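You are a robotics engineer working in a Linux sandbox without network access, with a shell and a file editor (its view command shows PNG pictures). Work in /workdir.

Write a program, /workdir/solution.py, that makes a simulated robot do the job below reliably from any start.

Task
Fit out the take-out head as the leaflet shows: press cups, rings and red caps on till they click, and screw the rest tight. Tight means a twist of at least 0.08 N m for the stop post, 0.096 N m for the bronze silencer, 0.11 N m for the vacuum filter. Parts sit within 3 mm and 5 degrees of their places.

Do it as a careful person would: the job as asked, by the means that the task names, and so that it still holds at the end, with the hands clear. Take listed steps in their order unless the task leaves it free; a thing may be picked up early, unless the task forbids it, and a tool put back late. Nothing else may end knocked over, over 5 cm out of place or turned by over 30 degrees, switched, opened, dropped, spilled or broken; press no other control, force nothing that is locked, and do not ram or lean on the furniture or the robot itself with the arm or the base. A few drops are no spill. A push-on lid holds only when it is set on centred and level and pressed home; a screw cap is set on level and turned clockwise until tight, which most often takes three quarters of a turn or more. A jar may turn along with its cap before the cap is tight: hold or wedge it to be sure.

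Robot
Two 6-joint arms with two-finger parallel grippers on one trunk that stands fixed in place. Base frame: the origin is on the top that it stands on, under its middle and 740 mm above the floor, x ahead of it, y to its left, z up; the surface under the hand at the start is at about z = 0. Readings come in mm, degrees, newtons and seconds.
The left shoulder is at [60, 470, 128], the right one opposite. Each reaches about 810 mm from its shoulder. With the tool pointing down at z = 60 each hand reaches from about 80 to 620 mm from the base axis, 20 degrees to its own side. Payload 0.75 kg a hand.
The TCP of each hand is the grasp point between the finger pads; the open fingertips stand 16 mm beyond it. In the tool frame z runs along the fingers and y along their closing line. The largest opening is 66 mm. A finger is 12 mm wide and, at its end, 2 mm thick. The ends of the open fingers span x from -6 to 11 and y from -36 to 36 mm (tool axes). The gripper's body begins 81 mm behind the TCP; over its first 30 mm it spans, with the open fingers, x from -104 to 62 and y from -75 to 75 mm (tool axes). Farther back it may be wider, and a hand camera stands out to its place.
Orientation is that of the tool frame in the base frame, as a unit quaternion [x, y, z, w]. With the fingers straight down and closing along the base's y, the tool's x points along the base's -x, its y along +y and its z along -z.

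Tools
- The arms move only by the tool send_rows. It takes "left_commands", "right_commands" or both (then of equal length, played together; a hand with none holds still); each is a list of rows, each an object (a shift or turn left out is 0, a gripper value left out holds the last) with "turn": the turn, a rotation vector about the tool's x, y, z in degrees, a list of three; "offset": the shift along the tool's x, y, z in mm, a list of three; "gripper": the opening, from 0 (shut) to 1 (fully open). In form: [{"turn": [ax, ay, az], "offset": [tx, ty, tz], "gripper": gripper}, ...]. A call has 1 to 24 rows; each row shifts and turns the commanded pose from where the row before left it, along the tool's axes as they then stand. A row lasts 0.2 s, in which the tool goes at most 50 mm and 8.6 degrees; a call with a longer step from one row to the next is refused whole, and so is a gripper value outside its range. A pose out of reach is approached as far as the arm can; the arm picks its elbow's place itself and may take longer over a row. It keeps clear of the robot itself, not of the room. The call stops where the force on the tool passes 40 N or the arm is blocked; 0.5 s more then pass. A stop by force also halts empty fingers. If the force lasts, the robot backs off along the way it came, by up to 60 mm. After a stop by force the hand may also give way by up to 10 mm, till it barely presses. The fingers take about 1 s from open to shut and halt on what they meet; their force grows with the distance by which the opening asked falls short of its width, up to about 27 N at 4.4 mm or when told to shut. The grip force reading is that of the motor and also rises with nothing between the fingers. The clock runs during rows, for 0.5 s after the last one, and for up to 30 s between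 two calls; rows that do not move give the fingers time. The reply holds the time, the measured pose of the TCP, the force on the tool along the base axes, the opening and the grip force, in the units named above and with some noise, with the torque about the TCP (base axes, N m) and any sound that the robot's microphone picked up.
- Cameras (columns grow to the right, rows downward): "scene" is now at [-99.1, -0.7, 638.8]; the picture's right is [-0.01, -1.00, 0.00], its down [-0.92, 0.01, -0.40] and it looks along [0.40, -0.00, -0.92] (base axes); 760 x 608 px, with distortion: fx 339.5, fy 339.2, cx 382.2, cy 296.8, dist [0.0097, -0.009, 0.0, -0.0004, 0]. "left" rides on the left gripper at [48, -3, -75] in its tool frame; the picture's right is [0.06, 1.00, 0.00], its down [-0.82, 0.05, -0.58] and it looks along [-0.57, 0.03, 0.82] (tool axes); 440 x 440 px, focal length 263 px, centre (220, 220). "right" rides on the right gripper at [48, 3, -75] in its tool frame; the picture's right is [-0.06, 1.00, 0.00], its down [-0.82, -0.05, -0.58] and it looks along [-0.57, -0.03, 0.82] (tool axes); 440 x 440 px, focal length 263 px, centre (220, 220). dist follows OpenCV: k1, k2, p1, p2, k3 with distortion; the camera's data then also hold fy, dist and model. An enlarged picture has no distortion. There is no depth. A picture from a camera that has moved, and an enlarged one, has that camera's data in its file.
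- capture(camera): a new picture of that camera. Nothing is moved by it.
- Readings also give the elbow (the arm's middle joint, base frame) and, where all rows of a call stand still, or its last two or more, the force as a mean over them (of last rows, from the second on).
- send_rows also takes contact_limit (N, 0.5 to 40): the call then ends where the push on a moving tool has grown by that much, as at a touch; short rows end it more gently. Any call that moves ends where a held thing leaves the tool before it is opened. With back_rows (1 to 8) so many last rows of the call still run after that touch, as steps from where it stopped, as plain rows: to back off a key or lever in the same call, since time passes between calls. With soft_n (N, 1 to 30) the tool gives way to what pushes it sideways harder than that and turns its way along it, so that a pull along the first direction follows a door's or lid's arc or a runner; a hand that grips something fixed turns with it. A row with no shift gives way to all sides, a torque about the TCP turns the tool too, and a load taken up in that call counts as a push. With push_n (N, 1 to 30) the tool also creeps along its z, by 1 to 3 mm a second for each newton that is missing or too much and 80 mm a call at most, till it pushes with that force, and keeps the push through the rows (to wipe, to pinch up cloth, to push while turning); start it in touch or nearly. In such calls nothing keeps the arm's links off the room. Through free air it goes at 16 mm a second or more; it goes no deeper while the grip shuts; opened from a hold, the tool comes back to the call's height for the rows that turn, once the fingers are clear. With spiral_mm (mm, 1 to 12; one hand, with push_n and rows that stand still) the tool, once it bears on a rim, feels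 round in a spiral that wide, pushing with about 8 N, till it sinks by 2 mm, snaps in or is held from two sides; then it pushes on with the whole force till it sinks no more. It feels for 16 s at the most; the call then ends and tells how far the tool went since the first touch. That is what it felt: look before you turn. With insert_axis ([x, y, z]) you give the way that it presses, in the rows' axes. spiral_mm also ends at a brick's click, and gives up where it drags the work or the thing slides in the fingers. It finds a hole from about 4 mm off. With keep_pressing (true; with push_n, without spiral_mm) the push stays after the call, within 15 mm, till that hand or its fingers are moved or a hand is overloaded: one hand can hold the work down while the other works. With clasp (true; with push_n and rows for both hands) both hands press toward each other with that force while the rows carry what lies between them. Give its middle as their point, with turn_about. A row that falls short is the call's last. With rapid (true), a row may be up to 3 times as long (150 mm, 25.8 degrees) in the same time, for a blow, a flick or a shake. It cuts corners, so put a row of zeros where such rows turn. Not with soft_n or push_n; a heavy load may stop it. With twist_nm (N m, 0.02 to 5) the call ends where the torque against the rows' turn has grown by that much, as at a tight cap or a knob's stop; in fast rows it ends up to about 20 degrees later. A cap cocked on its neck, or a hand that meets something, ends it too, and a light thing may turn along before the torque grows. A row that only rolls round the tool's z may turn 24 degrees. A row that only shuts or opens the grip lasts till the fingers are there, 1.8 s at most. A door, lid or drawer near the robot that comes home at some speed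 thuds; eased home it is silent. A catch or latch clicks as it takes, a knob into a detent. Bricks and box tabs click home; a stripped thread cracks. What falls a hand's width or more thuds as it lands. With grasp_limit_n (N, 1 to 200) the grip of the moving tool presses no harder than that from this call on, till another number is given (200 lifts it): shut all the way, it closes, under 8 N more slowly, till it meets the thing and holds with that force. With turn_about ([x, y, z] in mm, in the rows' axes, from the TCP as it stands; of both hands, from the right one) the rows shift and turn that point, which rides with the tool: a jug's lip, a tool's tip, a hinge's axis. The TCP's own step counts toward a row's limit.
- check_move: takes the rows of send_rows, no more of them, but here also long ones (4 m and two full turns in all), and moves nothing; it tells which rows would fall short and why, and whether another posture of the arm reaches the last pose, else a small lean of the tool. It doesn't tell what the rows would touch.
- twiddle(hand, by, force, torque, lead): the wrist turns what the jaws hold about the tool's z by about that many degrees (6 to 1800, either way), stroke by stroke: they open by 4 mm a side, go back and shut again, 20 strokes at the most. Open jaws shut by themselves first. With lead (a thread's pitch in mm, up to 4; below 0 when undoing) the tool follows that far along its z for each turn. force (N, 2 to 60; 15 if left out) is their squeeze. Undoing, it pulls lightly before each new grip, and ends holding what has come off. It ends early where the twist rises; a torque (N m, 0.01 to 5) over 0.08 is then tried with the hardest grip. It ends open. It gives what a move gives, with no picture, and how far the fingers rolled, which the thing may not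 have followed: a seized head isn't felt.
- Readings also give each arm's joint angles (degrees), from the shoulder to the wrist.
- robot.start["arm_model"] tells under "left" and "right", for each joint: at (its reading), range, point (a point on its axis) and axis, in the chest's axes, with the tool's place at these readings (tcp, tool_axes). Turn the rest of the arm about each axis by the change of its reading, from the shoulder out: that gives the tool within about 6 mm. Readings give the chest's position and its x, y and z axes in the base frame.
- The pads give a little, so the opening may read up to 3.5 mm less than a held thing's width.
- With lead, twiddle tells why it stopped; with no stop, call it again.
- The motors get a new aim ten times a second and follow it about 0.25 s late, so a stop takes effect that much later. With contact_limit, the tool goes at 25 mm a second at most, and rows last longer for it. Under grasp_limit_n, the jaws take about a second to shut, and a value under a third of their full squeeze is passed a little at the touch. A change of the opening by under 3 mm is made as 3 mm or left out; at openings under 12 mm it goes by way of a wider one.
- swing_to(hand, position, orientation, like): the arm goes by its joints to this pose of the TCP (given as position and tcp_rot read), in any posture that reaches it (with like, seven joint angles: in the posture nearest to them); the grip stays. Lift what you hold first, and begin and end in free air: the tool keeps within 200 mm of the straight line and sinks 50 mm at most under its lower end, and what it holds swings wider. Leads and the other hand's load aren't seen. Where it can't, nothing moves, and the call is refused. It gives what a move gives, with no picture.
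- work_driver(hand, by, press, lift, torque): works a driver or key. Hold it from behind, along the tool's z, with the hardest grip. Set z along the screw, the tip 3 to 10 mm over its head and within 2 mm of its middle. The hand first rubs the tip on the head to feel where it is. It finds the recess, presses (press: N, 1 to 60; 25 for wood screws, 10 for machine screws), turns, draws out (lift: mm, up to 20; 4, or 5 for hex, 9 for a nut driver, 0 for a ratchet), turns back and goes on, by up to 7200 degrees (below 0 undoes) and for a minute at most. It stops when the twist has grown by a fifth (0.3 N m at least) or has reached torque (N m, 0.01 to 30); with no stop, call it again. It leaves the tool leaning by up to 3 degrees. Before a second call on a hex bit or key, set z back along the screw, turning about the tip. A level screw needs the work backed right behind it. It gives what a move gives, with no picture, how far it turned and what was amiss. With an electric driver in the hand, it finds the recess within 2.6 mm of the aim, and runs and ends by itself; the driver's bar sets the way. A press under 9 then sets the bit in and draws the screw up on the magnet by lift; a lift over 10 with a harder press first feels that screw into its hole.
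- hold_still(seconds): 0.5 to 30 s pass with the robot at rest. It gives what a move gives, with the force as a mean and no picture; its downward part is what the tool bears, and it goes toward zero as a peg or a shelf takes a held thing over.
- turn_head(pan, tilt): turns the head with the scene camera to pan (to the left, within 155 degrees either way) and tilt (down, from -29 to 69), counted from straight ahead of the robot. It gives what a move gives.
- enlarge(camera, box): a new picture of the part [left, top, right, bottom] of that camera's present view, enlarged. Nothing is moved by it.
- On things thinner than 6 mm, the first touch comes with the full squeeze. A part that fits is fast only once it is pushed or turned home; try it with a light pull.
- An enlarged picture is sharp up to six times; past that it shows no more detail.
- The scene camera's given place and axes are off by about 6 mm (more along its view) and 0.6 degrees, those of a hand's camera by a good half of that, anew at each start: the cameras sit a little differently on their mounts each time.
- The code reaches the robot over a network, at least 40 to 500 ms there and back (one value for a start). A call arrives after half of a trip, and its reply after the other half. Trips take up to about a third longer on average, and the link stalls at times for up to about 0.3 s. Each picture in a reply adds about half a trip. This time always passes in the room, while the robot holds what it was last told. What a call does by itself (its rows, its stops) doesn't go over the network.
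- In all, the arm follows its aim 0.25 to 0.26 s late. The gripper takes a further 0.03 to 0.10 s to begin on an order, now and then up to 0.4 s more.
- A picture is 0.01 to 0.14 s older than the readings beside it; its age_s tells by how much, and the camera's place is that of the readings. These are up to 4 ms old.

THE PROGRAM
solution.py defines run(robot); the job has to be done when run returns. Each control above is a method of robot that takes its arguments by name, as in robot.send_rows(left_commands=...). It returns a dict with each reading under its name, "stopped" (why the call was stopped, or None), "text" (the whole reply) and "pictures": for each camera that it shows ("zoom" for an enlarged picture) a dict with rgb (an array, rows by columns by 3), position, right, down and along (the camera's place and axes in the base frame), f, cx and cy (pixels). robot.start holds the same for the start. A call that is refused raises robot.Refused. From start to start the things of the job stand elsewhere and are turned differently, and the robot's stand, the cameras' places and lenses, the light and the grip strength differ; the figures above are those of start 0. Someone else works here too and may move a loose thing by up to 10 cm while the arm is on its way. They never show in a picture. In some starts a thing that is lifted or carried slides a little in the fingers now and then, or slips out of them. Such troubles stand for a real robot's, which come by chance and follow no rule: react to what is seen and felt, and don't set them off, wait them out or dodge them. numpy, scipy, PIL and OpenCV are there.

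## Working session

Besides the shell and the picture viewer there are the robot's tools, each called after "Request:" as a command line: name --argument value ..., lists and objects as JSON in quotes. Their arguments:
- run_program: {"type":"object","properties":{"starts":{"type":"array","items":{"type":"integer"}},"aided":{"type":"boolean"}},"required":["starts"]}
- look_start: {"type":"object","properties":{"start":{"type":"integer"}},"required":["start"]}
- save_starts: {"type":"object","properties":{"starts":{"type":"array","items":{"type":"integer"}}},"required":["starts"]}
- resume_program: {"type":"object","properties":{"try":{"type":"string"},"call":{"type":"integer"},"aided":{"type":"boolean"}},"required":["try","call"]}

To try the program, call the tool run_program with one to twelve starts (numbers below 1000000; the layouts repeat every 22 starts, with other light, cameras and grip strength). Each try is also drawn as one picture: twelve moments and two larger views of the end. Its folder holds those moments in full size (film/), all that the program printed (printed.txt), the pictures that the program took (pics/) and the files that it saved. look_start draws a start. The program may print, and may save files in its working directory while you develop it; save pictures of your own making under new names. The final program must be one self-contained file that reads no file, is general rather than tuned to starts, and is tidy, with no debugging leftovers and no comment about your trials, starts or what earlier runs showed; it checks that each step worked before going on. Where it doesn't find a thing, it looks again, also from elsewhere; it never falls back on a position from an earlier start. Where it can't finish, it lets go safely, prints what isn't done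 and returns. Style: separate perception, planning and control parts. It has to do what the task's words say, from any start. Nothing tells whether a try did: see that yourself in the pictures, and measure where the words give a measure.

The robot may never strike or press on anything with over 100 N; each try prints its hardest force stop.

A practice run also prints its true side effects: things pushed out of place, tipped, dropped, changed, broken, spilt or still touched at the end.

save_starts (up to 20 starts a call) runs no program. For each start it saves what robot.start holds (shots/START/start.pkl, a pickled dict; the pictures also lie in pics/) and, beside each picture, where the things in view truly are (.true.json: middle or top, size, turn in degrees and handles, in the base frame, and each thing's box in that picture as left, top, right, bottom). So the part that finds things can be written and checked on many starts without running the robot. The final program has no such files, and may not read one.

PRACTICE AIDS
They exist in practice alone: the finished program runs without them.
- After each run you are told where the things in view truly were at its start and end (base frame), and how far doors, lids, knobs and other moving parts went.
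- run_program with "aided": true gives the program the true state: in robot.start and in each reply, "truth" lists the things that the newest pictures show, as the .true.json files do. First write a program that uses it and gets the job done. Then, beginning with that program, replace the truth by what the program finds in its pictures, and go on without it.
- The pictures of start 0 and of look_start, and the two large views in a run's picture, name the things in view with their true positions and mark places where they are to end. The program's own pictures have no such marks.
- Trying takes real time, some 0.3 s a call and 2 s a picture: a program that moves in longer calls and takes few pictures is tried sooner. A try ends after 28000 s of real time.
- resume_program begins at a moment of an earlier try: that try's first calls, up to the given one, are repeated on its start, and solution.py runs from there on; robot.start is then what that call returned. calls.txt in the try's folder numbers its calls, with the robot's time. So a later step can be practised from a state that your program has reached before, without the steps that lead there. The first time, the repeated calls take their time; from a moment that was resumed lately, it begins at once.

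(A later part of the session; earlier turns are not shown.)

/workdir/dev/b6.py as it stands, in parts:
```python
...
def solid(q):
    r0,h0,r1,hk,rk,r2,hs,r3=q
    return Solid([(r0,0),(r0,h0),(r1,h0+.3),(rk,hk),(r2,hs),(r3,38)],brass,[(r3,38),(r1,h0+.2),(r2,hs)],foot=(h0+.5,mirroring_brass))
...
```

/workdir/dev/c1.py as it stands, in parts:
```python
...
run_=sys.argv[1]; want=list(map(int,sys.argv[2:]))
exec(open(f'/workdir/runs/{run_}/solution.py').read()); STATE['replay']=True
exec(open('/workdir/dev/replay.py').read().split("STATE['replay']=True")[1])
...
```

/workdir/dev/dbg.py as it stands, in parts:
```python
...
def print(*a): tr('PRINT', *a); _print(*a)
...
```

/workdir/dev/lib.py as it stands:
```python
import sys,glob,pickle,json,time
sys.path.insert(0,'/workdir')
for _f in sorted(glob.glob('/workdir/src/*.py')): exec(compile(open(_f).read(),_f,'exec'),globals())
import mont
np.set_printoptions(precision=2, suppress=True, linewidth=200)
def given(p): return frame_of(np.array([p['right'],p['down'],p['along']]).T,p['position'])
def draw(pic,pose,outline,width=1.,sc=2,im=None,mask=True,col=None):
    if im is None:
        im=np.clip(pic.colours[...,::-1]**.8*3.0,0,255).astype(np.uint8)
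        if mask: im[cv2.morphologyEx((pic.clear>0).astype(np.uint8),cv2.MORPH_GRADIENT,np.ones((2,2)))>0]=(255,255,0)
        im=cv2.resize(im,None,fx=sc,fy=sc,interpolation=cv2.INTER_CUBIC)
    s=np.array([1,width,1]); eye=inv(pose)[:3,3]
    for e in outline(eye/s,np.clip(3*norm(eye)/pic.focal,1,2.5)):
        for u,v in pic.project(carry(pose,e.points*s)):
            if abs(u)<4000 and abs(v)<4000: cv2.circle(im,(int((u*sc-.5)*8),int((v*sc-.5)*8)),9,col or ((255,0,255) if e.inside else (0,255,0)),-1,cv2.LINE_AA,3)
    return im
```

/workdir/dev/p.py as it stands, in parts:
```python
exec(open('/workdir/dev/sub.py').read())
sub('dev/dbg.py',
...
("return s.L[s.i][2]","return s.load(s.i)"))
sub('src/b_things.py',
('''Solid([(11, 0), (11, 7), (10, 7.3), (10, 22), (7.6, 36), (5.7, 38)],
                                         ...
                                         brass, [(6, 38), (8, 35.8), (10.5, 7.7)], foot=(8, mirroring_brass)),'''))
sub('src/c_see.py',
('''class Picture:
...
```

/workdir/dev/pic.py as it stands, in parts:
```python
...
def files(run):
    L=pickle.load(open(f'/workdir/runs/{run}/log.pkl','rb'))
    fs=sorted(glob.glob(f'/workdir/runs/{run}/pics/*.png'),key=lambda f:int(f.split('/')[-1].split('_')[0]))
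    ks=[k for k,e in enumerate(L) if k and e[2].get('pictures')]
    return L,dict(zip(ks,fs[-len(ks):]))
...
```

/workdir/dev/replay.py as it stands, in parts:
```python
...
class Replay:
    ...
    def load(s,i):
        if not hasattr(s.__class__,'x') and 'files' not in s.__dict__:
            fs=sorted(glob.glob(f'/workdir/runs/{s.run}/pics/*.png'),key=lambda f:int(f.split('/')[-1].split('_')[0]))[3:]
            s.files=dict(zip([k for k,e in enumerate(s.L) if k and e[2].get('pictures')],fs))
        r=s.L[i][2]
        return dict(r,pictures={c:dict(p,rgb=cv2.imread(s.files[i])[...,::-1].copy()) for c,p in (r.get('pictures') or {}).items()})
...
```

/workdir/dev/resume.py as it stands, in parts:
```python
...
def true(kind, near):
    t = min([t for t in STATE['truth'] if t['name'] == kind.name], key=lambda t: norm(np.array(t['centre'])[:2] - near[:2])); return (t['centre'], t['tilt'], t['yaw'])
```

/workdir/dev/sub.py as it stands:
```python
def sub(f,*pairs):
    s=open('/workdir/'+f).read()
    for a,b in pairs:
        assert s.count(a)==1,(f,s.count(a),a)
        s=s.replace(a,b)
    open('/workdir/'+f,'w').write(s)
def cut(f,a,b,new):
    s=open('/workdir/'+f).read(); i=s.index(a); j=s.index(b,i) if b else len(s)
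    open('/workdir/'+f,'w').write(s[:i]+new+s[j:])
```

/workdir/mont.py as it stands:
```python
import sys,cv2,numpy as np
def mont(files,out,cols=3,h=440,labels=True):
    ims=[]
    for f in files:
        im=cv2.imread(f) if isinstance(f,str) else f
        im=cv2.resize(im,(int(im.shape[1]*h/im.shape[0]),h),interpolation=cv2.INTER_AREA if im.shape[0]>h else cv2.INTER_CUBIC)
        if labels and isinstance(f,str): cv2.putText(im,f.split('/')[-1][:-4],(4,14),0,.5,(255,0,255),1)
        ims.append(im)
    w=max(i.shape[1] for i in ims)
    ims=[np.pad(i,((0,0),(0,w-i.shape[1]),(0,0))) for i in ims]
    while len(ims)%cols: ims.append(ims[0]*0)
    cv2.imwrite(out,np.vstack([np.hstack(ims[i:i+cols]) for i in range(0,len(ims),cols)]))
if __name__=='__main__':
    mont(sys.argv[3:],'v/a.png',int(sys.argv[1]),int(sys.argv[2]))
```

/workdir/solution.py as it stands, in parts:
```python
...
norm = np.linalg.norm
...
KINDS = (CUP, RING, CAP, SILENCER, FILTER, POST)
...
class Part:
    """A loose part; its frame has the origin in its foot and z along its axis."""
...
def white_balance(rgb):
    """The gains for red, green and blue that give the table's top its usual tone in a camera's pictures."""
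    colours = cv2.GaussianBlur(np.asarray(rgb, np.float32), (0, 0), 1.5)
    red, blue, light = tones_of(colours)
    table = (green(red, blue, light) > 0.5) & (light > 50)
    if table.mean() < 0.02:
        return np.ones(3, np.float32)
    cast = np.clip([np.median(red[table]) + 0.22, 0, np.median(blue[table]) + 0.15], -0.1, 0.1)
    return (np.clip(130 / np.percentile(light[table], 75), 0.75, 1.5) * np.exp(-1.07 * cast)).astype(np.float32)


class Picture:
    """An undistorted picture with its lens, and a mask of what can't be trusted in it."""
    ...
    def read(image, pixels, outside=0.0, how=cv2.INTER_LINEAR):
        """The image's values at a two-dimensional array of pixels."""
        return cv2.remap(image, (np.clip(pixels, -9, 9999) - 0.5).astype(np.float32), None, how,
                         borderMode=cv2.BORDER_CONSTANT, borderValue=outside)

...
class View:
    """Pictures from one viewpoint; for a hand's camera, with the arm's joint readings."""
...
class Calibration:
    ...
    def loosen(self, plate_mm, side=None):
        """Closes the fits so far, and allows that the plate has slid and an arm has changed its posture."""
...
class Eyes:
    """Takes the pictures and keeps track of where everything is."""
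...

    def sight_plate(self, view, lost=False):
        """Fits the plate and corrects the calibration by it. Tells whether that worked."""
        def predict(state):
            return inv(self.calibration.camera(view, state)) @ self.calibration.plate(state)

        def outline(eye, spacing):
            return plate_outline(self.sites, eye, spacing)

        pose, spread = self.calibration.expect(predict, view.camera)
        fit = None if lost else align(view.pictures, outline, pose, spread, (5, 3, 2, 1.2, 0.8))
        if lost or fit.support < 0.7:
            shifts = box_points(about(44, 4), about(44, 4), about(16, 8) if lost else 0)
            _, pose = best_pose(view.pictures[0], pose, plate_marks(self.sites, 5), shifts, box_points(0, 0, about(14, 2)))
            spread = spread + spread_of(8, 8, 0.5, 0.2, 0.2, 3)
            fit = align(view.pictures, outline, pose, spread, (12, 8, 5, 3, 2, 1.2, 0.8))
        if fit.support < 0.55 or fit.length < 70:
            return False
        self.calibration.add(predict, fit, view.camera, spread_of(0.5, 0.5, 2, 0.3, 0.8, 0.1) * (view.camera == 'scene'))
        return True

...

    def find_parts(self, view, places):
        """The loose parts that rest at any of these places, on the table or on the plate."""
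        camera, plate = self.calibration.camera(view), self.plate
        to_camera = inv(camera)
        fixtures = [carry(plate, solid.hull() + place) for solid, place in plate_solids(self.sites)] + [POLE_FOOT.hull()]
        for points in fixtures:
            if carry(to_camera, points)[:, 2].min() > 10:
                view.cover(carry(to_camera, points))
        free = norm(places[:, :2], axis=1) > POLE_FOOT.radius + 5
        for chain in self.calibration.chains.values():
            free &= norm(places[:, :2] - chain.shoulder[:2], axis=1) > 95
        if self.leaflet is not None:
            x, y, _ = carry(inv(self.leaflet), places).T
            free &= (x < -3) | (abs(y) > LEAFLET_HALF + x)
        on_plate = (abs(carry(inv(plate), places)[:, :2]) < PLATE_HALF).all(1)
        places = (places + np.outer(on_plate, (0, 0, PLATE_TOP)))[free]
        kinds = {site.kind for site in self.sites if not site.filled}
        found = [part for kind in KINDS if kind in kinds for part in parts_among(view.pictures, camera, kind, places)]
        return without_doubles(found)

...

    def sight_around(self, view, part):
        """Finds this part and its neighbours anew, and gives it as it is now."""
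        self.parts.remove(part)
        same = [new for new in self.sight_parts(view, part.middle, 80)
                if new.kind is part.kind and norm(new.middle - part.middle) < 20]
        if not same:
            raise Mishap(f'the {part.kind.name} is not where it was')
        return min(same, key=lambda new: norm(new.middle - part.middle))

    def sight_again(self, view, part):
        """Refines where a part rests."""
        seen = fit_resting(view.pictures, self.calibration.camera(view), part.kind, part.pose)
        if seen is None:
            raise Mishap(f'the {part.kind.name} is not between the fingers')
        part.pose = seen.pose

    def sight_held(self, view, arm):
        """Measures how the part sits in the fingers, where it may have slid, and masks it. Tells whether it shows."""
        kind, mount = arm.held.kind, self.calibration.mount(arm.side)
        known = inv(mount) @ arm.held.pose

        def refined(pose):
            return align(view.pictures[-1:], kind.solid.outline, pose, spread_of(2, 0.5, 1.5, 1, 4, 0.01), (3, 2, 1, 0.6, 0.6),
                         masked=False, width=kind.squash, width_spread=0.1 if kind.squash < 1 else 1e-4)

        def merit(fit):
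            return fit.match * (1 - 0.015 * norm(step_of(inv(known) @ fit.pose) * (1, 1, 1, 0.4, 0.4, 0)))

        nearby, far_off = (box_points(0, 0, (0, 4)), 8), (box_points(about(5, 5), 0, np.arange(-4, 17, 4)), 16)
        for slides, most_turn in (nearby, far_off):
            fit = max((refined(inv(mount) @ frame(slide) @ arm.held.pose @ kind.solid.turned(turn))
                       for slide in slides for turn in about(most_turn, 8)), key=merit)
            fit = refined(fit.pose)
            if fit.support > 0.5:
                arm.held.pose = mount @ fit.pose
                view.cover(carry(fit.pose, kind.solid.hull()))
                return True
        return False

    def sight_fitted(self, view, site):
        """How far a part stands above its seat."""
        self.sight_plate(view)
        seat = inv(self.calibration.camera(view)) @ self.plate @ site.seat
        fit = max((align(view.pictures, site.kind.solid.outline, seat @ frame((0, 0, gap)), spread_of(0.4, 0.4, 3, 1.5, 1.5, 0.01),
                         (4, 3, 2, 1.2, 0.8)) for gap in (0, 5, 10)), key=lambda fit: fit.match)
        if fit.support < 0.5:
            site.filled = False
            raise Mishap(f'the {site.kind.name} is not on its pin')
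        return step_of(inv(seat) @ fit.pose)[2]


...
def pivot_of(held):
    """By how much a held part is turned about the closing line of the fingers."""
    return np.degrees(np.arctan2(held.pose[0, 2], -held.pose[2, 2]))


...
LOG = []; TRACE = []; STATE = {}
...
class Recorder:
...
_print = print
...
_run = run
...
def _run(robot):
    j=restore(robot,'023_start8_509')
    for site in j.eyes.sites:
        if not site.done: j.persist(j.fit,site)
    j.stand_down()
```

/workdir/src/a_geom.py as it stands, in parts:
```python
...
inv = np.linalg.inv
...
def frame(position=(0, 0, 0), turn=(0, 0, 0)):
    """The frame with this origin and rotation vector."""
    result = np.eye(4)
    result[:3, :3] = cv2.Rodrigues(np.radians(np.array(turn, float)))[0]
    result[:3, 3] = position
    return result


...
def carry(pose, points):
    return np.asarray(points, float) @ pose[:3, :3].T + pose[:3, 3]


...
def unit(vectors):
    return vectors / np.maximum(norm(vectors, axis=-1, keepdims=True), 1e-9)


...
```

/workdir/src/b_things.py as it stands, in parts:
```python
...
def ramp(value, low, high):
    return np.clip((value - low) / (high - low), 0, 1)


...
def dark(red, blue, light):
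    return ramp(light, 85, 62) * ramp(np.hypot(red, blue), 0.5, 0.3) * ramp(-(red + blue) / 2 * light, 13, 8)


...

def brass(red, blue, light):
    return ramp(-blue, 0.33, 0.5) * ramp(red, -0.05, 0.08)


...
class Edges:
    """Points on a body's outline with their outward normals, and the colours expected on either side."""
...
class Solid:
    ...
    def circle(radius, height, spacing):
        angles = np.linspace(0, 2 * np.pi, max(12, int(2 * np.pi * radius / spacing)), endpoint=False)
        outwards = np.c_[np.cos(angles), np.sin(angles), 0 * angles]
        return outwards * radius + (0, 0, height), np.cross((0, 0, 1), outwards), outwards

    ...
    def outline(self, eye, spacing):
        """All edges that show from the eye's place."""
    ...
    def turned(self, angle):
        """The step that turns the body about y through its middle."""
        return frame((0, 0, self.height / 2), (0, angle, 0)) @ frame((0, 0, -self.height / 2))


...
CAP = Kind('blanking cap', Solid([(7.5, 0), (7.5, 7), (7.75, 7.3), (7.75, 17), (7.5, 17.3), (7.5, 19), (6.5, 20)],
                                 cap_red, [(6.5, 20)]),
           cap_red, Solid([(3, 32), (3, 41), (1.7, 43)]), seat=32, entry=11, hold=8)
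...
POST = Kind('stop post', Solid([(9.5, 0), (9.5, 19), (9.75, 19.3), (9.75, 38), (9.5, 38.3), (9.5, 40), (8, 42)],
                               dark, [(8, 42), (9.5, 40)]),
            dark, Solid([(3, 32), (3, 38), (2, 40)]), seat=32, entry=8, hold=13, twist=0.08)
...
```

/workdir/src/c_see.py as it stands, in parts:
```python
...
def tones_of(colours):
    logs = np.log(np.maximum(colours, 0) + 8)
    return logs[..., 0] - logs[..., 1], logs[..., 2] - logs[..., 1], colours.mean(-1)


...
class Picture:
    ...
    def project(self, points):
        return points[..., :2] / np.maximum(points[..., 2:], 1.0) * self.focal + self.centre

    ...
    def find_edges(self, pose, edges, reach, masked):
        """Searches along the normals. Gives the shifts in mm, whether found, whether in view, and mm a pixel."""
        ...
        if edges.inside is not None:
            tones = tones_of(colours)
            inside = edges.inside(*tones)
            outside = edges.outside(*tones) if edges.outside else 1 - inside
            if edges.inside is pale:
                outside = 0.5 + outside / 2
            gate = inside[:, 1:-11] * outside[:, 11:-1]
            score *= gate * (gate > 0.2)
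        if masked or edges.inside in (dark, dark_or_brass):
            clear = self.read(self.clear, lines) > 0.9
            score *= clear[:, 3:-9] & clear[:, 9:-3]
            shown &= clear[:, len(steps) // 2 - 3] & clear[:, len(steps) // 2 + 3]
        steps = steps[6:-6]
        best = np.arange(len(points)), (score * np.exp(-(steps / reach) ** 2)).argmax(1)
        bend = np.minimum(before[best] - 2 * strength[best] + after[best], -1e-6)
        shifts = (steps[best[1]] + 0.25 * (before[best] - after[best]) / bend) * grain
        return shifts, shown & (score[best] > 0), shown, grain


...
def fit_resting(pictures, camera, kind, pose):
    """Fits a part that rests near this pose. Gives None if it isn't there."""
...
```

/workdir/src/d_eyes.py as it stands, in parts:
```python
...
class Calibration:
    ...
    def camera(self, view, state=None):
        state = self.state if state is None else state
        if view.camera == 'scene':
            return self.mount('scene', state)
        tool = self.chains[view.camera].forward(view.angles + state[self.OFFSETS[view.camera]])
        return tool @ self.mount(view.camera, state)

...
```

View /workdir/v/a.png

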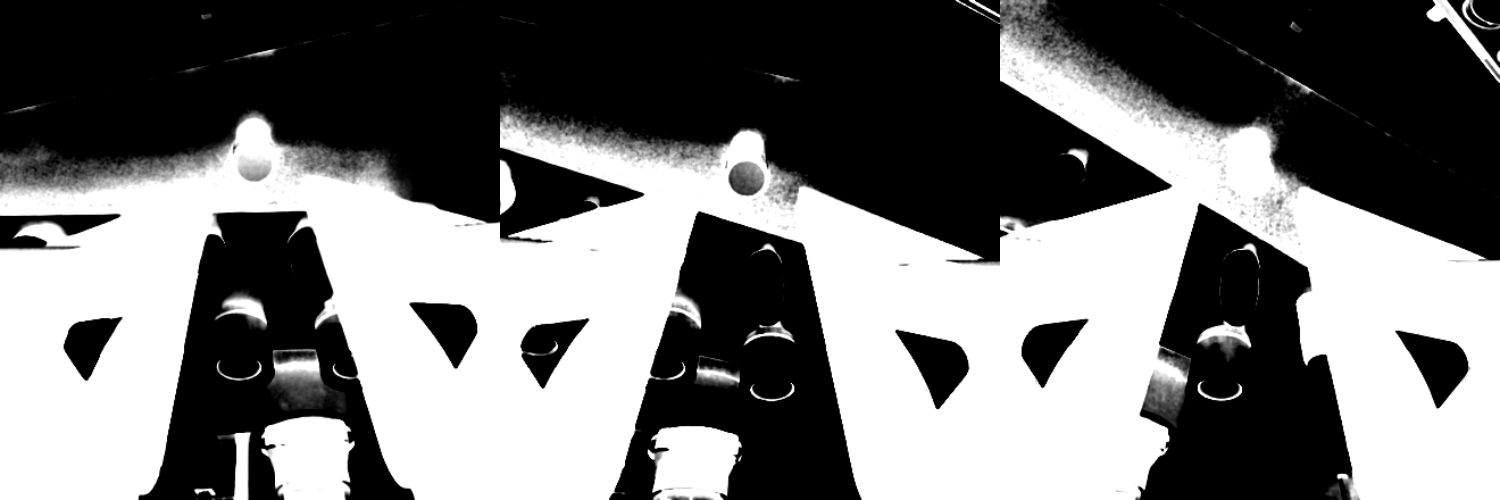

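```bash
cd /workdir; mkdir -p data; cat > dev/dump.py <<'E'
# dump.py RUN : the perception calls of a run, with the state before each -> data/RUN.pkl
import sys,glob,pickle,cv2,copy
sys.path.insert(0,'/workdir')
from dev.pic import files
run_=sys.argv[1]
exec(open(f'/workdir/runs/{run_}/solution.py').read()); STATE['replay']=True
L_,F_=files(run_); REC=[]
class Done(BaseException): pass
class Replay:
    class Refused(Exception): pass
    def __init__(s): s.start=L_[0][2]; s.i=0
    def __getattr__(s,name):
        def call(**kw):
            s.i+=1
            if s.i>=len(L_) or L_[s.i][0]!=name: raise Done((s.i,name))
            r=L_[s.i][2]
            return dict(r,pictures={c:dict(p,rgb=cv2.imread(F_[s.i])[...,::-1].copy(),file=F_[s.i],call=s.i) for c,p in (r.get('pictures') or {}).items()})
        return call
_pi=Picture.__init__
def pi(s,d,g): _pi(s,d,g); s.src={k:d[k] for k in('f','cx','cy','file','call')}
Picture.__init__=pi
def P(p): return p and (p.kind.name,p.pose.copy(),p.quality)
def hook(name):
    f=getattr(Eyes,name)
    def g(e,v,*a,**k):
        global E_; E_=e
        rec=dict(name=name,run=run_,camera=v.camera,angles=v.angles,pics=[dict(p.src,clear=cv2.imencode('.png',(p.clear>0).astype(np.uint8))[1]) for p in v.pictures],
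          cal=copy.deepcopy({n:getattr(e.calibration,n) for n in('state','spread')}),filled=[s.filled for s in e.sites],leaflet=e.leaflet,parts=[P(p) for p in e.parts],truth=STATE.get('truth'),kw=k)
        if name in('sight_around','sight_again'): rec['part']=P(a[0])
        if name=='sight_held': rec['part']=P(a[0].held)
        if name=='sight_fitted': rec['site']=e.sites.index(a[0])
        REC.append(rec); return f(e,v,*a,**k)
    if name!='find_parts': setattr(Eyes,name,g)
    else: setattr(Eyes,name,lambda e,v,*a: (g if v.camera=='scene' else f)(e,v,*a))
for n in('sight_around','sight_again','sight_held','sight_fitted','sight_plate','find_parts'): hook(n)
try: _run(Recorder(Replay()))
except (Done,Mishap) as e: _print(run_,'ends',e)
pickle.dump((E_.robot.start,REC),open(f'/workdir/data/{run_}.pkl','wb')); _print(run_,len(REC),len(LOG),len(L_))
E
cat > dev/ev.py <<'E'
exec(open('/workdir/dev/lib.py').read())
import types
K={k.name:k for k in KINDS}
def mk(t): return Part(K[t[0]],t[1].copy(),t[2])
FITS=[]
_al=align
def align(pictures,outline,pose,*a,**k):
    f=_al(pictures,outline,pose,*a,**k); FITS.append((pictures,outline,f)); del FITS[:-3]; return f
def records(prefix,names,kind=None):
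    for f in sorted(sum([glob.glob(f'/workdir/data/{p}*.pkl') for p in prefix.split(',')],[])):
        start,R=pickle.load(open(f,'rb')); e=Eyes(types.SimpleNamespace(start=start))
        for r in R:
            k=r['part'][0] if 'part' in r else e.sites[r['site']].kind.name if 'site' in r else ''
            if r['name'] not in names or (kind and k and kind not in k): continue
            r['kind']=k; r['id']=f"{r['run']}#{r['pics'][-1]['call']}"; yield e,r
def setup(e,r):
    c=e.calibration; c.state,c.spread=r['cal']['state'].copy(),r['cal']['spread'].copy(); c.loosen(0)
    for s,f in zip(e.sites,r['filled']): s.filled=f
    e.leaflet=r['leaflet']; e.parts=[mk(p) for p in r['parts']]
    pics=[]
    for d in r['pics']:
        p=Picture(dict(d,rgb=cv2.imread(d['file'])[...,::-1]),e.gains[r['camera']]); p.clear=cv2.imdecode(d['clear'],0).astype(np.float32); pics.append(p)
    return View(r['camera'],pics,r['angles'])
def evaluate(e,r):
    v=setup(e,r); n=r['name']
    try:
        if n in('sight_around','sight_again'):
            p=min(e.parts,key=lambda p:norm(p.pose-r['part'][1]))
            if n=='sight_around': p=e.sight_around(v,p); return np.r_[p.quality,p.middle,p.pose[2,2]]
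            e.sight_again(v,p); return np.r_[FITS[-1][2].support,p.middle,p.pose[2,2]]
        if n=='sight_held':
            a=types.SimpleNamespace(side=r['camera'],held=mk(r['part'])); ok=e.sight_held(v,a)
            return np.r_[FITS[-1][2].support,a.held.pose[:3,3],pivot_of(a.held)/10] if ok else None
        if n=='sight_fitted': g=e.sight_fitted(v,e.sites[r['site']]); return np.r_[max(f[2].support for f in FITS),0,0,g,0]
        if n=='sight_plate': return np.r_[FITS[-1][2].support,e.calibration.state[30:],0] if e.sight_plate(v,**r['kw']) else None
    except Mishap: return None
E
ls runs | grep "^023\|^026" | xargs -P2 -n1 python3 dev/dump.py; du -sh data
```

```text
The take-out head is fitted out.
023_start1 124 715 715
Setback: the suction cup is not between the fingers
The take-out head is fitted out.
023_start10 129 787 787
The take-out head is fitted out.
023_start13 126 778 778
The take-out head is fitted out.
023_start14 123 751 751
The take-out head is fitted out.
023_start2 121 675 675
The take-out head is fitted out.
023_start16 127 794 794
The take-out head is fitted out.
023_start20 124 698 698
The take-out head is fitted out.
023_start3 127 788 788
The take-out head is fitted out.
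023_start5 120 733 733
The take-out head is fitted out.
023_start4 125 776 776
Setback: the right arm was stopped: out of reach
Setback: the right arm was stopped: out of reach
Setback: the right arm was stopped: out of reach
Setback: the right arm was stopped: out of reach
Setback: the right arm was stopped: out of reach
Setback: the right arm was stopped: out of reach
Setback: the right arm was stopped: out of reach
Stopped: no attempt is left
Stopped: the right arm was stopped: out of reach
Not done: bronze silencer, vacuum filter, stop post, stop post
023_start8 90 529 529
Setback: the suction cup is not where it was
The take-out head is fitted out.
023_start9 131 792 792
Setback: the stop post is not where it was
Setback: the stop post is not where it was
Setback: the stop post is not where it was
Setback: the stop post is not where it was
Setback: the stop post is not where it was
Setback: the stop post is not where it was
Setback: the stop post is not where it was
Setback: the stop post is not where it was
Setback: the stop post is not where it was
026_start8 ends no attempt is left
026_start8 58 378 378
55M	data
```

```bash
cd /workdir; cat > dev/d6.py <<'E'
# d6.py PREFIX KIND : supports by call type
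exec(open('/workdir/dev/ev.py').read())
for x in sys.argv[3:]: exec(x)
res={}
for e,r in records(sys.argv[1],('sight_around','sight_again','sight_held','sight_fitted'),sys.argv[2]):
    res.setdefault((r['kind'].split()[1],r['name']),[]).append((r['id'][4:],evaluate(e,r)))
for k,v in sorted(res.items()):
    ok=[(x[0],i) for i,x in v if x is not None]; ok.sort()
    print(*k,len(v),'median %.2f'%np.median([s for s,_ in ok]),'low',' '.join('%s:%.2f'%(i,s) for s,i in ok[:3]),'FAIL',[i for i,x in v if x is None])
E
(time python3 dev/d6.py 023,026 post) > /tmp/a.txt 2>&1 &
cat > /tmp/col.py <<'E'
def dark_(red, blue, light):
    greenness = -(red + blue) / 2
    return (ramp(light, 95, 70) * ramp(np.hypot(red, blue), 0.5, 0.3) * ramp(greenness * light, 13, 8) * ramp(greenness, 0.18, 0.12))
dark.__code__=dark_.__code__
E
python3 dev/d6.py 023,026 post "exec(open('/tmp/col.py').read())"; wait; cat /tmp/a.txt
```

```text
post sight_again 48 median 0.68 low start1#673:0.55 start8#250:0.57 start10#667:0.57 FAIL ['start10#670', 'start13#663', 'start13#737', 'start2#570', 'start9#676', 'start9#744', 'start9#747']
post sight_around 45 median 0.86 low start3#747:0.68 start9#742:0.69 start9#674:0.72 FAIL ['start5#645']
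post sight_fitted 23 median 0.99 low start10#784:0.83 start1#664:0.90 start9#789:0.94 FAIL []
post sight_held 59 median 1.00 low start20#600:0.70 start10#714:0.71 start1#642:0.72 FAIL []
post sight_again 48 median 1.00 low start1#623:0.56 start20#617:0.68 start4#679:0.79 FAIL []
post sight_around 45 median 1.00 low start20#615:0.72 start5#645:0.72 start4#677:0.88 FAIL ['start8#178', 'start8#189', 'start8#295', 'start8#307', 'start8#320', 'start8#334', 'start8#348', 'start8#362', 'start8#377']
post sight_fitted 23 median 1.00 low start10#784:0.93 start1#664:0.94 start9#789:0.96 FAIL []
post sight_held 59 median 1.00 low start20#600:0.66 start4#658:0.73 start20#625:0.75 FAIL []

real	0m18.253s
user	0m18.020s
sys	0m0.144s
```

```bash
cd /workdir; cat > dev/d7.py <<'E'
exec(open('/workdir/dev/ev.py').read())
ims=[];I=[];O=[]
for e,r in records('023,026',('sight_around','sight_again'),'post'):
    v=setup(e,r); cam=e.calibration.camera(v); p=min(e.parts,key=lambda p:norm(p.pose-r['part'][1]))
    q=fit_resting(v.pictures,cam,POST,p.pose)
    if q is None: continue
    pic=v.pictures[-1]; pose=inv(cam)@q.pose; ed=POST.solid.outline(inv(pose)[:3,3],1.5)[0]
    for s,acc in ((-1.3,I),(1.5,O)):
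        px=pic.project(carry(pose,ed.points+s*ed.normals))[None]; ok=pic.read(pic.clear,px)[0]>.9
        a,b,l=tones_of(pic.read(pic.colours,px)[0][ok]); acc.append(np.c_[l,-(a+b)/2])
    if r['id'][9:] in ('10#670','13#663','2#570','9#744','5#645','1#623','20#615','20#617'):
        u,w=pic.project(carry(pose,(0,0,21))).astype(int); h=int(36*pic.focal/norm(pose[:3,3])); im=np.clip(pic.colours[...,::-1]*1.8,0,255).astype(np.uint8)
        ims.append(cv2.resize(np.pad(im,((h,h),(h,h),(0,0)))[w:w+2*h,u:u+2*h],(250,250)))
im=np.full((500,1000,3),255,np.uint8)
for acc,c in ((O,(0,160,0)),(I,(0,0,255))):
    for l,g in np.vstack(acc): cv2.circle(im,(int(l*7),int(400-g*1000)),1,c,-1)
for g in (0,.1,.2,.3): cv2.line(im,(0,int(400-g*1000)),(999,int(400-g*1000)),(0,0,0))
for l in range(0,140,20): cv2.line(im,(l*7,0),(l*7,499),(0,0,0))
cv2.imwrite('v/a.png',np.vstack([np.hstack(ims[:4]),np.hstack(ims[4:8]),im]))
E
python3 dev/d7.py
```

```text
(no output)
```

View /workdir/v/a.png

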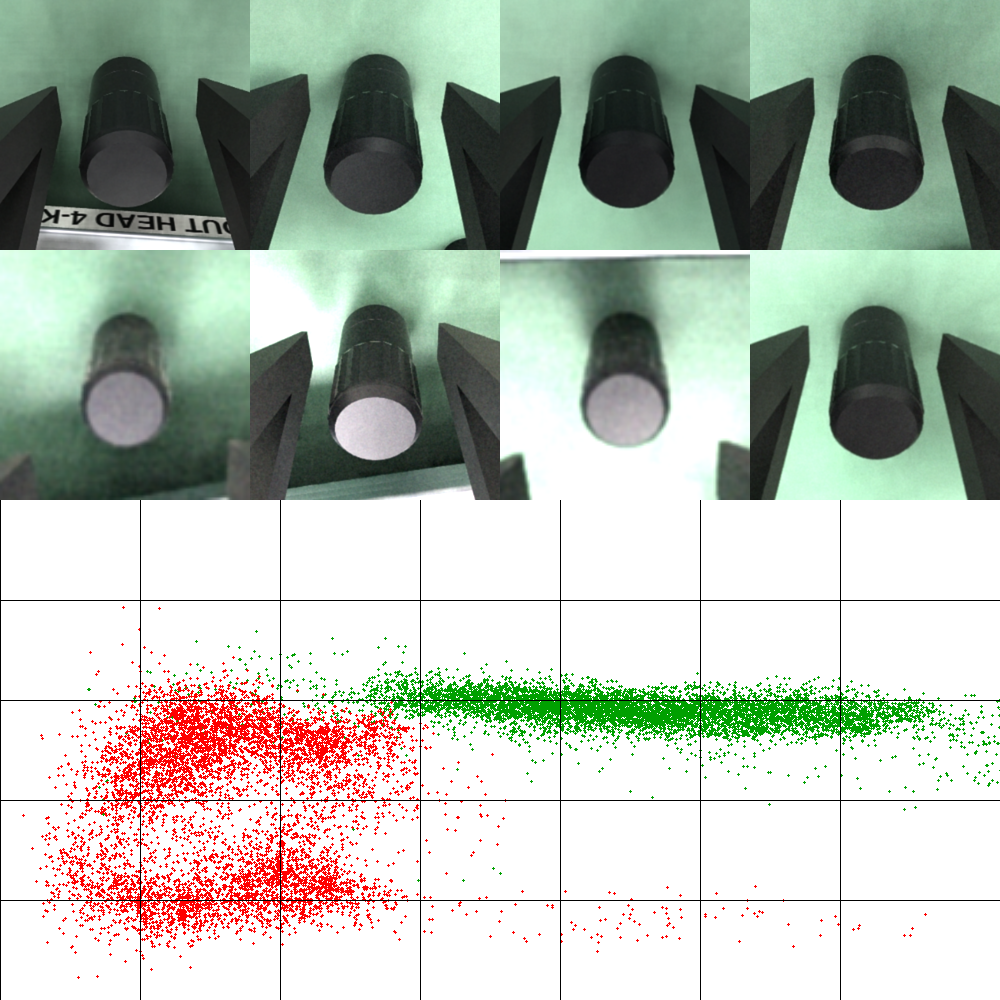

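```bash
cd /workdir; cat dev/a17.py; cat > /tmp/col.py <<'E'
def dark_(red, blue, light):
    greenness = -(red + blue) / 2
    dim = ramp(light, 85, 62) * ramp(greenness * light, 13, 8)
    neutral = ramp(greenness, 0.19, 0.11) * ramp(light, 150, 50)
    return ramp(np.hypot(red, blue), 0.5, 0.3) * (0.4 * dim + 0.6 * neutral)
dark.__code__=dark_.__code__
E
cat > /tmp/col2.py <<'E'
def dark_(red, blue, light):
    greenness = -(red + blue) / 2
    dim = ramp(light, 85, 62) * ramp(greenness * light, 13, 8)
    neutral = ramp(greenness, 0.19, 0.13) * ramp(light, 140, 60)
    return ramp(np.hypot(red, blue), 0.5, 0.3) * np.maximum(0.45 * dim, neutral)
dark.__code__=dark_.__code__
E
python3 dev/d6.py 023,026 post "exec(open('/tmp/col2.py').read())" > /tmp/a.txt 2>&1 &
python3 dev/d6.py 023,026 post "exec(open('/tmp/col.py').read())"; wait; cat /tmp/a.txt
```

```text
exec(open('/workdir/dev/lib.py').read())
for s in range(24):
    class Rb: start=pickle.load(open(f'shots/{s}/start.pkl','rb'))
    E=Eyes(Rb); C=E.calibration; p=dict(Rb.start['pictures']['scene']); K=np.array([[p['f'],0,p['cx']-.5],[0,p['fy'],p['cy']-.5],[0,0,1]]); K2=K.copy(); K2[1,1]=p['f']
    p['rgb']=cv2.undistort(p['rgb'],K,p['dist'],None,K2); v=View('scene',[Picture(p,E.gains['scene'])]); T=json.load(open(f'shots/{s}/pics/000_scene.true.json'))['things']; t=time.time()
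    try: E.find_plate(v)
    except Mishap as e: print(s,e); continue
    E.find_leaflet(v); parts=E.find_parts(v,box_points(np.arange(-70, 600, 6), about(570, 6), 0))
    tp=[x for x in T if 'plate' in x['name']][0]; tl=[x for x in T if 'leaf' in x['name']]
    out='%d plate %s sup %.2f'%(s,C.state[30:]-[*tp['centre'][:2],tp['yaw']+90],C.pending[-1][1].support)
    if E.leaflet is None: out+=' NO LEAFLET'
    else: out+=' leaf %s'%(np.r_[carry(E.leaflet,(97,0,0))[:2],step_of(E.leaflet)[5]]-([*tl[0]['centre'][:2],tl[0]['yaw']+90] if tl else 0)).round()
    used=set(); miss=[]
    for x in T:
        c=[q for q in parts if q.kind.name==x['name'] and norm(q.middle[:2]-x['centre'][:2])<22]
        if c: used.add(id(c[0])); miss+=[] if c[0].upright else ['LY '+x['name']]
        elif x is not tp and 'leaf' not in x['name']: miss.append(x['name'])
    print(out,'n',len(parts),'miss',miss,'extra',[(q.kind.name,q.middle.round(),q.upright,round(q.quality,2)) for q in parts if id(q) not in used],'%.1fs'%(time.time()-t))
post sight_again 48 median 0.99 low start20#617:0.73 start8#211:0.87 start8#208:0.89 FAIL []
post sight_around 45 median 0.99 low start8#189:0.66 start8#178:0.73 start8#377:0.81 FAIL []
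post sight_fitted 23 median 1.00 low start10#784:0.91 start1#664:0.93 start9#789:0.96 FAIL []
post sight_held 59 median 1.00 low start10#714:0.76 start1#642:0.79 start14#671:0.89 FAIL []
post sight_again 48 median 1.00 low start20#617:0.82 start8#250:0.85 start8#247:0.86 FAIL []
post sight_around 45 median 0.99 low start8#189:0.75 start8#178:0.78 start8#377:0.81 FAIL []
post sight_fitted 23 median 1.00 low start10#784:0.83 start1#664:0.90 start2#672:0.93 FAIL []
post sight_held 59 median 1.00 low start1#642:0.70 start10#714:0.71 start16#711:0.84 FAIL []
```

```bash
cd /workdir; python3 - <<'E'
exec(open('dev/sub.py').read())
sub('src/b_things.py',('''    return ramp(light, 85, 62) * ramp(np.hypot(red, blue), 0.5, 0.3) * ramp(-(red + blue) / 2 * light, 13, 8)
''','''    """Black that mirrors the table looks like the table in deep shadow, so both count half."""
    greenness = -(red + blue) / 2
    dim = ramp(light, 85, 62) * ramp(greenness * light, 13, 8)
    neutral = ramp(light, 140, 60) * ramp(greenness, 0.19, 0.13)
    return ramp(np.hypot(red, blue), 0.5, 0.3) * np.maximum(0.45 * dim, neutral)
'''))
E
python3 dev/a17.py > /tmp/a.txt 2>&1 & python3 dev/d6.py 023,026 " " ; wait; cut -c1-200 /tmp/a.txt | sed 's/plate.*sup/sup/; s/leaf \[.*\] n/n/'
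```

```text
cap sight_again 34 median 0.83 low start9#491:0.56 start9#488:0.63 start3#491:0.66 FAIL []
cap sight_around 31 median 1.00 low start9#480:0.95 start10#525:0.98 start1#407:1.00 FAIL []
cap sight_fitted 24 median 1.00 low start1#456:1.00 start1#494:1.00 start10#518:1.00 FAIL []
cap sight_held 55 median 0.84 low start13#469:0.58 start16#490:0.67 start9#564:0.73 FAIL []
cup sight_again 69 median 1.00 low start5#86:0.97 start14#145:0.98 start14#57:0.98 FAIL ['start10#57']
cup sight_around 69 median 1.00 low start9#161:0.86 start13#55:0.86 start14#77:0.93 FAIL ['start9#150']
cup sight_fitted 48 median 1.00 low start1#104:1.00 start1#148:1.00 start1#176:1.00 FAIL []
cup sight_held 116 median 0.89 low start20#87:0.70 start20#179:0.71 start2#201:0.72 FAIL []
filter sight_again 15 median 0.96 low start8#105:0.80 start20#548:0.89 start10#614:0.89 FAIL []
filter sight_around 12 median 0.99 low start13#615:0.97 start10#610:0.98 start4#591:0.99 FAIL []
filter sight_fitted 14 median 0.98 low start9#666:0.79 start5#609:0.81 start3#656:0.87 FAIL []
filter sight_held 24 median 0.62 low start3#630:0.54 start20#555:0.59 start10#630:0.60 FAIL []
post sight_again 48 median 1.00 low start20#617:0.82 start8#250:0.85 start8#247:0.86 FAIL []
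post sight_around 45 median 0.99 low start8#189:0.75 start8#178:0.78 start8#377:0.81 FAIL []
post sight_fitted 23 median 1.00 low start10#784:0.83 start1#664:0.90 start2#672:0.93 FAIL []
post sight_held 59 median 1.00 low start1#642:0.70 start10#714:0.71 start16#711:0.84 FAIL []
ring sight_again 59 median 1.00 low start1#304:0.85 start1#343:0.89 start1#223:0.92 FAIL []
ring sight_around 58 median 1.00 low start8#309:0.97 start1#261:0.99 start1#339:0.99 FAIL []
ring sight_fitted 48 median 1.00 low start1#255:0.96 start1#294:0.96 start3#460:0.97 FAIL []
ring sight_held 104 median 0.99 low start10#314:0.88 start2#317:0.95 start3#276:0.95 FAIL []
silencer sight_again 19 median 0.98 low start10#558:0.94 start14#497:0.94 start10#561:0.95 FAIL []
silencer sight_around 14 median 0.98 low start8#44:0.94 start8#16:0.98 start8#519:0.98 FAIL []
silencer sight_fitted 12 median 0.86 low start8#92:0.68 start9#621:0.73 start10#603:0.80 FAIL []
silencer sight_held 25 median 0.70 low start10#569:0.61 start3#572:0.64 start9#594:0.65 FAIL []
0 sup 0.98 n 14 miss [] extra [] 2.1s
1 sup 0.98 n 14 miss [] extra [] 2.0s
2 sup 1.00 n 14 miss ['insulating tape'] extra [] 2.0s
3 sup 0.89 n 14 miss ['insulating tape'] extra [] 2.1s
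4 sup 0.99 n 14 miss [] extra [] 2.1s
5 sup 0.99 n 14 miss [] extra [] 1.9s
6 sup 1.00 n 13 miss ['centring ring'] extra [] 2.2s
7 sup 0.98 n 14 miss ['insulating tape'] extra [] 2.1s
8 sup 0.99 n 14 miss ['insulating tape'] extra [] 2.1s
9 sup 0.93 n 14 miss ['insulating tape'] extra [] 2.1s
10 sup 0.97 n 14 miss [] extra [] 2.2s
11 sup 0.99 n 14 miss [] extra [] 2.0s
12 sup 0.91 n 14 miss [] extra [] 2.1s
13 sup 0.95 n 14 miss [] extra [] 1.9s
14 sup 0.97 n 14 miss ['insulating tape'] extra [] 1.9s
15 sup 0.95 n 14 miss ['insulating tape'] extra [] 2.0s
16 sup 0.99 n 14 miss ['insulating tape'] extra [] 2.0s
17 sup 0.98 n 14 miss ['insulating tape'] extra [] 2.0s
18 sup 0.98 n 15 miss ['insulating tape'] extra [('centring ring', array([122.,  37.,  51.]), np.False_, np.float64(0.87))] 1.9s
19 sup 0.80 n 15 miss ['insulating tape'] extra [('centring ring', array([147.,  85.,  51.]), np.False_, np.float64(0.84))] 1.9s
20 sup 0.95 n 14 miss [] extra [] 1.8s
21 sup 0.98 n 14 miss [] extra [] 1.9s
22 sup 0.94 n 14 miss [] extra [] 2.1s
23 sup 0.98 n 14 miss [] extra [] 2.0s
```

```bash
cd /workdir; cat > dev/d8.py <<'E'
# d8.py id:name ... : draws the last fit of these records, with the points that found no edge in red
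exec(open('/workdir/dev/ev.py').read())
ims=[]
for a in sys.argv[1:]:
    i,n=a.split(':')
    for e,r in records(i.split('#')[0]+'.'*0,('sight_'+n,)):
        if r['id']!=i: continue
        print(a,evaluate(e,r)); pics,outline,f=FITS[-1] if n!='fitted' else max(FITS,key=lambda x:x[2].match); pic=pics[-1]
        im=cv2.resize(np.clip(pic.colours[...,::-1]**.8*3.2,0,255).astype(np.uint8),None,fx=2,fy=2); s=np.array([1,f.width,1]); eye=inv(f.pose)[:3,3]; P=[]
        for ed in outline(eye/s,1.0):
            ed=Edges(ed.points*s,unit(ed.normals/s),ed.inside,ed.outside)
            if not len(ed.points): continue
            sh,fo,shown,gr=pic.find_edges(f.pose,ed,.6,n!='held'); px=pic.project(carry(f.pose,ed.points)); P.append(px)
            for (u,v),ok,sn in zip(px,fo&(abs(sh)<.3+.9*gr),shown):
                if sn: cv2.circle(im,(int(u*2),int(v*2)),2,((0,255,0) if ok else (255,0,255)) if ed.inside else ((255,255,0) if ok else (0,0,0)),-1)
        P=np.vstack(P)*2; c=P.mean(0).astype(int); h=int(np.ptp(P,axis=0).max()*.75)
        ims.append(cv2.resize(np.pad(im,((h,h),(h,h),(0,0)))[c[1]:c[1]+2*h,c[0]:c[0]+2*h],(440,440),interpolation=cv2.INTER_AREA))
while len(ims)%3 and len(ims)>3: ims.append(ims[0]*0)
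cv2.imwrite('/workdir/v/a.png',np.vstack([np.hstack(ims[i:i+3]) for i in range(0,len(ims),3)]))
E
python3 dev/d8.py 023_start9#491:again 023_start3#630:held 023_start13#469:held 023_start10#569:held 026_start8#92:fitted 023_start20#87:held
```

```text
023_start9#491:again [ 0.56 71.6  76.81  9.83  1.  ]
023_start3#630:held [ 0.54  0.13  0.04 30.34  0.  ]
023_start13#469:held [ 0.58  1.66  0.11 21.97  0.04]
023_start10#569:held [ 0.61 -1.02 -0.05 27.4   0.07]
026_start8#92:fitted [0.68 0.   0.   0.01 0.  ]
023_start20#87:held [ 0.7   0.73 -0.23 19.73 -0.17]
```

View /workdir/v/a.png

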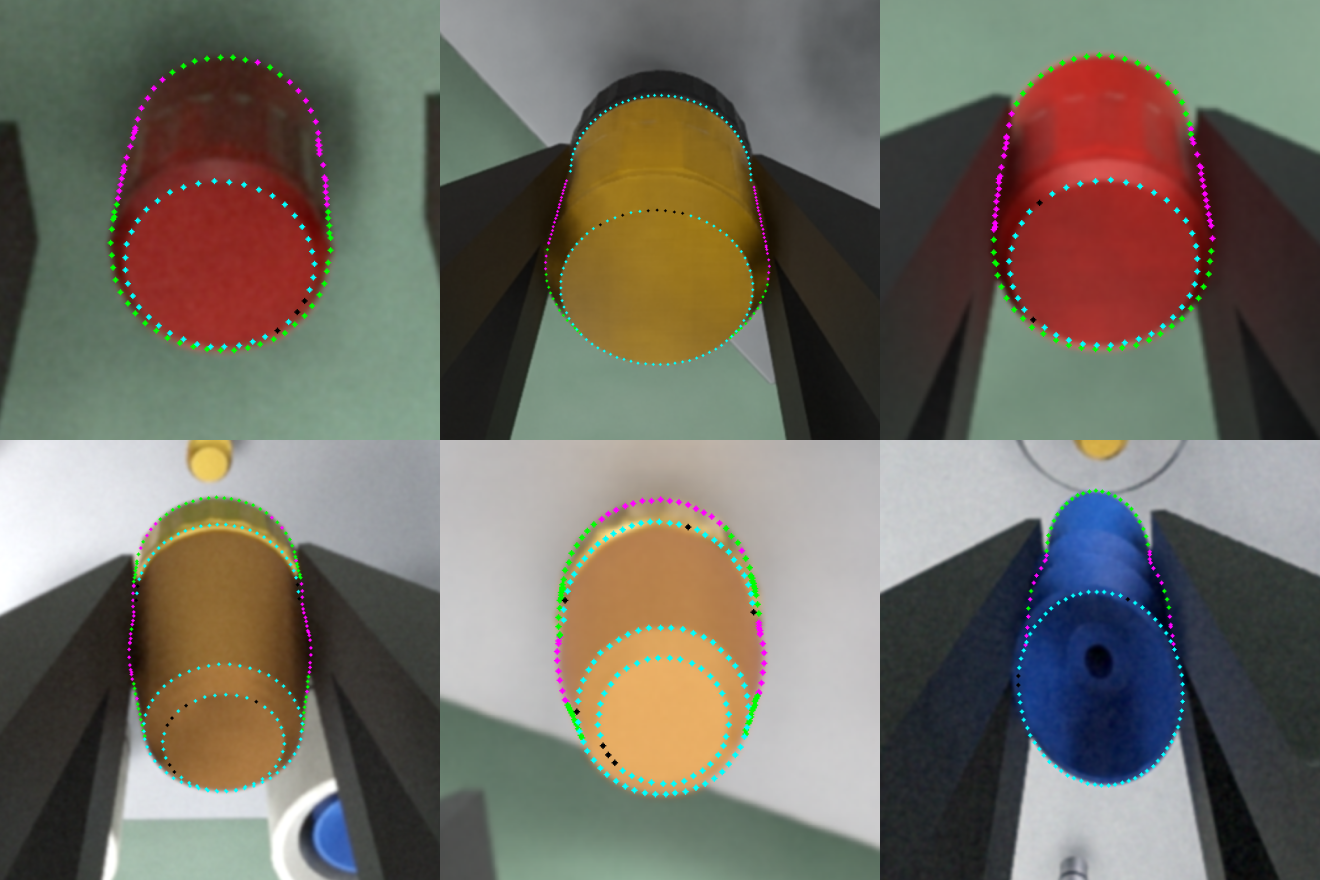

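```bash
cd /workdir; python3 - <<'E'
exec(open('dev/sub.py').read())
sub('src/b_things.py',('''def brass(red''','''def mirroring_red(red, blue, light):
    return ramp(red, 0.1, 0.6) * ramp(blue, -0.5, -0.35)


def brass(red'''),
("                                 cap_red, [(6.5, 20)]),","                                 mirroring_red, [(6.5, 20)]),"))
sub('src/c_see.py',('''        if masked or edges.inside in (dark, dark_or_brass):
            clear = self.read(self.clear, lines) > 0.9
            score *= clear[:, 3:-9] & clear[:, 9:-3]
            shown &= clear[:, len(steps) // 2 - 3] & clear[:, len(steps) // 2 + 3]
        steps = steps[6:-6]
''','''        clear = self.read(self.clear, lines) > 0.9
        unmasked = clear[:, len(steps) // 2 - 3] & clear[:, len(steps) // 2 + 3]
        if masked or edges.inside in (dark, dark_or_brass):
            score *= clear[:, 3:-9] & clear[:, 9:-3]
            shown &= unmasked
        steps = steps[6:-6]
'''),
('''        return shifts, shown & (score[best] > 0), shown, grain
''','''        found = shown & (score[best] > 0)
        return shifts, found, found | (shown & unmasked), grain
'''))
E
cat > dev/d9.py <<'E'
# in-hand fit from wrong beliefs
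exec(open('/workdir/dev/ev.py').read())
for x in sys.argv[3:]: exec(x)
rng=np.random.default_rng(0); res={}; cnt={}
for e,r in records(sys.argv[1],('sight_held',)):
    k=r['kind'].split()[1]; cnt[k]=cnt.get(k,0)+1
    if cnt[k]%int(sys.argv[2]) and k not in('filter','silencer'): continue
    ref=evaluate(e,r)
    if ref is None: print('FAIL',r['id']); continue
    kind=K[r['kind']]; true=frame(ref[1:4]*(1,0,1),(0,180-ref[4]*10,0))
    dz,dx,dp=rng.choice([-4,5,8,12]),rng.uniform(-3,3),rng.choice([0,0,8,-8,15,-15])
    r2=dict(r,part=(r['kind'],frame((-dx,0,-dz))@true@kind.solid.turned(dp),1.)); got=evaluate(e,r2)
    bad=got is None or norm((got-ref)[1:4]*(1,1,.6))>1 or abs(got-ref)[4]>.25
    res.setdefault(k,[]).append((ref[0],bad,r['id'][4:],dz,dp,None if got is None else np.r_[got[0],(got-ref)[1:]*(1,1,1,10)].round(1)))
for k,v in res.items():
    s=np.array([x[0] for x in v]); print(k,len(v),'support min %.2f median %.2f'%(s.min(),np.median(s)),'bad',sum(x[1] for x in v))
    for x in v:
        if x[1]: print('    ',*x[2:])
E
python3 dev/d6.py 023,026 cap > /tmp/a.txt 2>&1 & python3 dev/d9.py 023,026 3; wait; cat /tmp/a.txt
```

```text
cup 38 support min 0.79 median 0.99 bad 7
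     start14#121 12 15 [  0.6   5.7   0.3  -9.9 -18.9]
     start16#69 12 15 [  0.6   4.5  -0.  -11.7 -10.1]
     start16#191 8 8 [  0.6   1.9  -0.2  -6.1 -13.7]
     start2#96 12 15 [  0.5   7.    0.6 -13.9 -18.7]
     start2#159 5 0 [ 0.9  0.7 -0.1 -1.8  2.5]
     start20#87 -4 -15 [ 0.9  0.3  0.  -2.1  5.8]
     start3#192 8 8 [ 0.5 -0.2  0.1 -4.9 -9.5]
ring 34 support min 0.96 median 0.99 bad 14
     start1#317 8 -8 [  0.7 -12.2   0.2  -5.7  19.9]
     start10#395 12 0 [ 0.6  2.1  0.2 -7.9 -5.6]
     start13#262 12 8 [ 0.6  1.3  0.3 -8.5 -3.6]
     start14#227 -4 8 [ 0.9  2.5  0.5  0.8 -4.4]
     start16#275 -4 -8 [ 0.7 -1.   0.3  3.9 13.2]
     start2#317 -4 -8 [ 0.8 -0.7 -0.   1.8  3. ]
     start2#381 -4 -15 [ 0.8 -2.5  0.3  5.9 11.9]
     start20#335 12 0 [ 0.7 -5.4 -0.4 -7.8  8.1]
     start4#314 8 -15 [  0.6 -10.5   0.3  -3.6  25. ]
     start4#371 12 -15 [ 0.8 -5.3  0.1 -2.9 13.9]
     start5#251 12 15 [ 0.5  2.5 -0.2 -8.4 -7.6]
     start5#294 12 -8 [  0.5 -13.1   0.4 -11.4  23.7]
     start8#354 -4 0 [ 0.8  1.9  0.3  1.4 -3.9]
     start9#415 12 0 [ 0.7 -4.3 -0.3 -8.   5.8]
cap 18 support min 0.87 median 0.97 bad 3
     start13#547 12 0 [ 1.   1.4 -0.2 -4.3  5.7]
     start14#464 12 -15 [  0.5  -1.9  -0.1 -11.1  14.3]
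     start16#484 12 -15 [ 0.9  1.3  0.1 -3.6  5.6]
silencer 25 support min 0.81 median 0.88 bad 4
     start1#516 12 15 [ 0.5  2.9 -0.5 -7.  -2.5]
     start1#524 -4 -15 [ 0.7 -1.2 -0.1  3.8 -1.8]
     start10#569 -4 -15 [ 0.6 -0.8  0.1  2.4 -0.5]
     start8#53 12 -8 [ 0.8 -2.5  0.   0.8  3.1]
filter 24 support min 0.79 median 0.92 bad 1
     start16#620 -4 -15 [ 0.8  1.  -0.3 -5.5  7.9]
post 19 support min 0.70 median 1.00 bad 1
     start3#674 8 8 [  0.5   4.5  -0.1 -10.3  -8.4]
cap sight_again 34 median 0.99 low start9#491:0.83 start9#488:0.86 start5#452:0.91 FAIL []
cap sight_around 31 median 1.00 low start1#407:1.00 start1#434:1.00 start1#463:1.00 FAIL []
cap sight_fitted 24 median 1.00 low start1#456:1.00 start1#494:1.00 start10#518:1.00 FAIL []
cap sight_held 55 median 0.98 low start4#514:0.82 start20#470:0.83 start16#522:0.86 FAIL []
```

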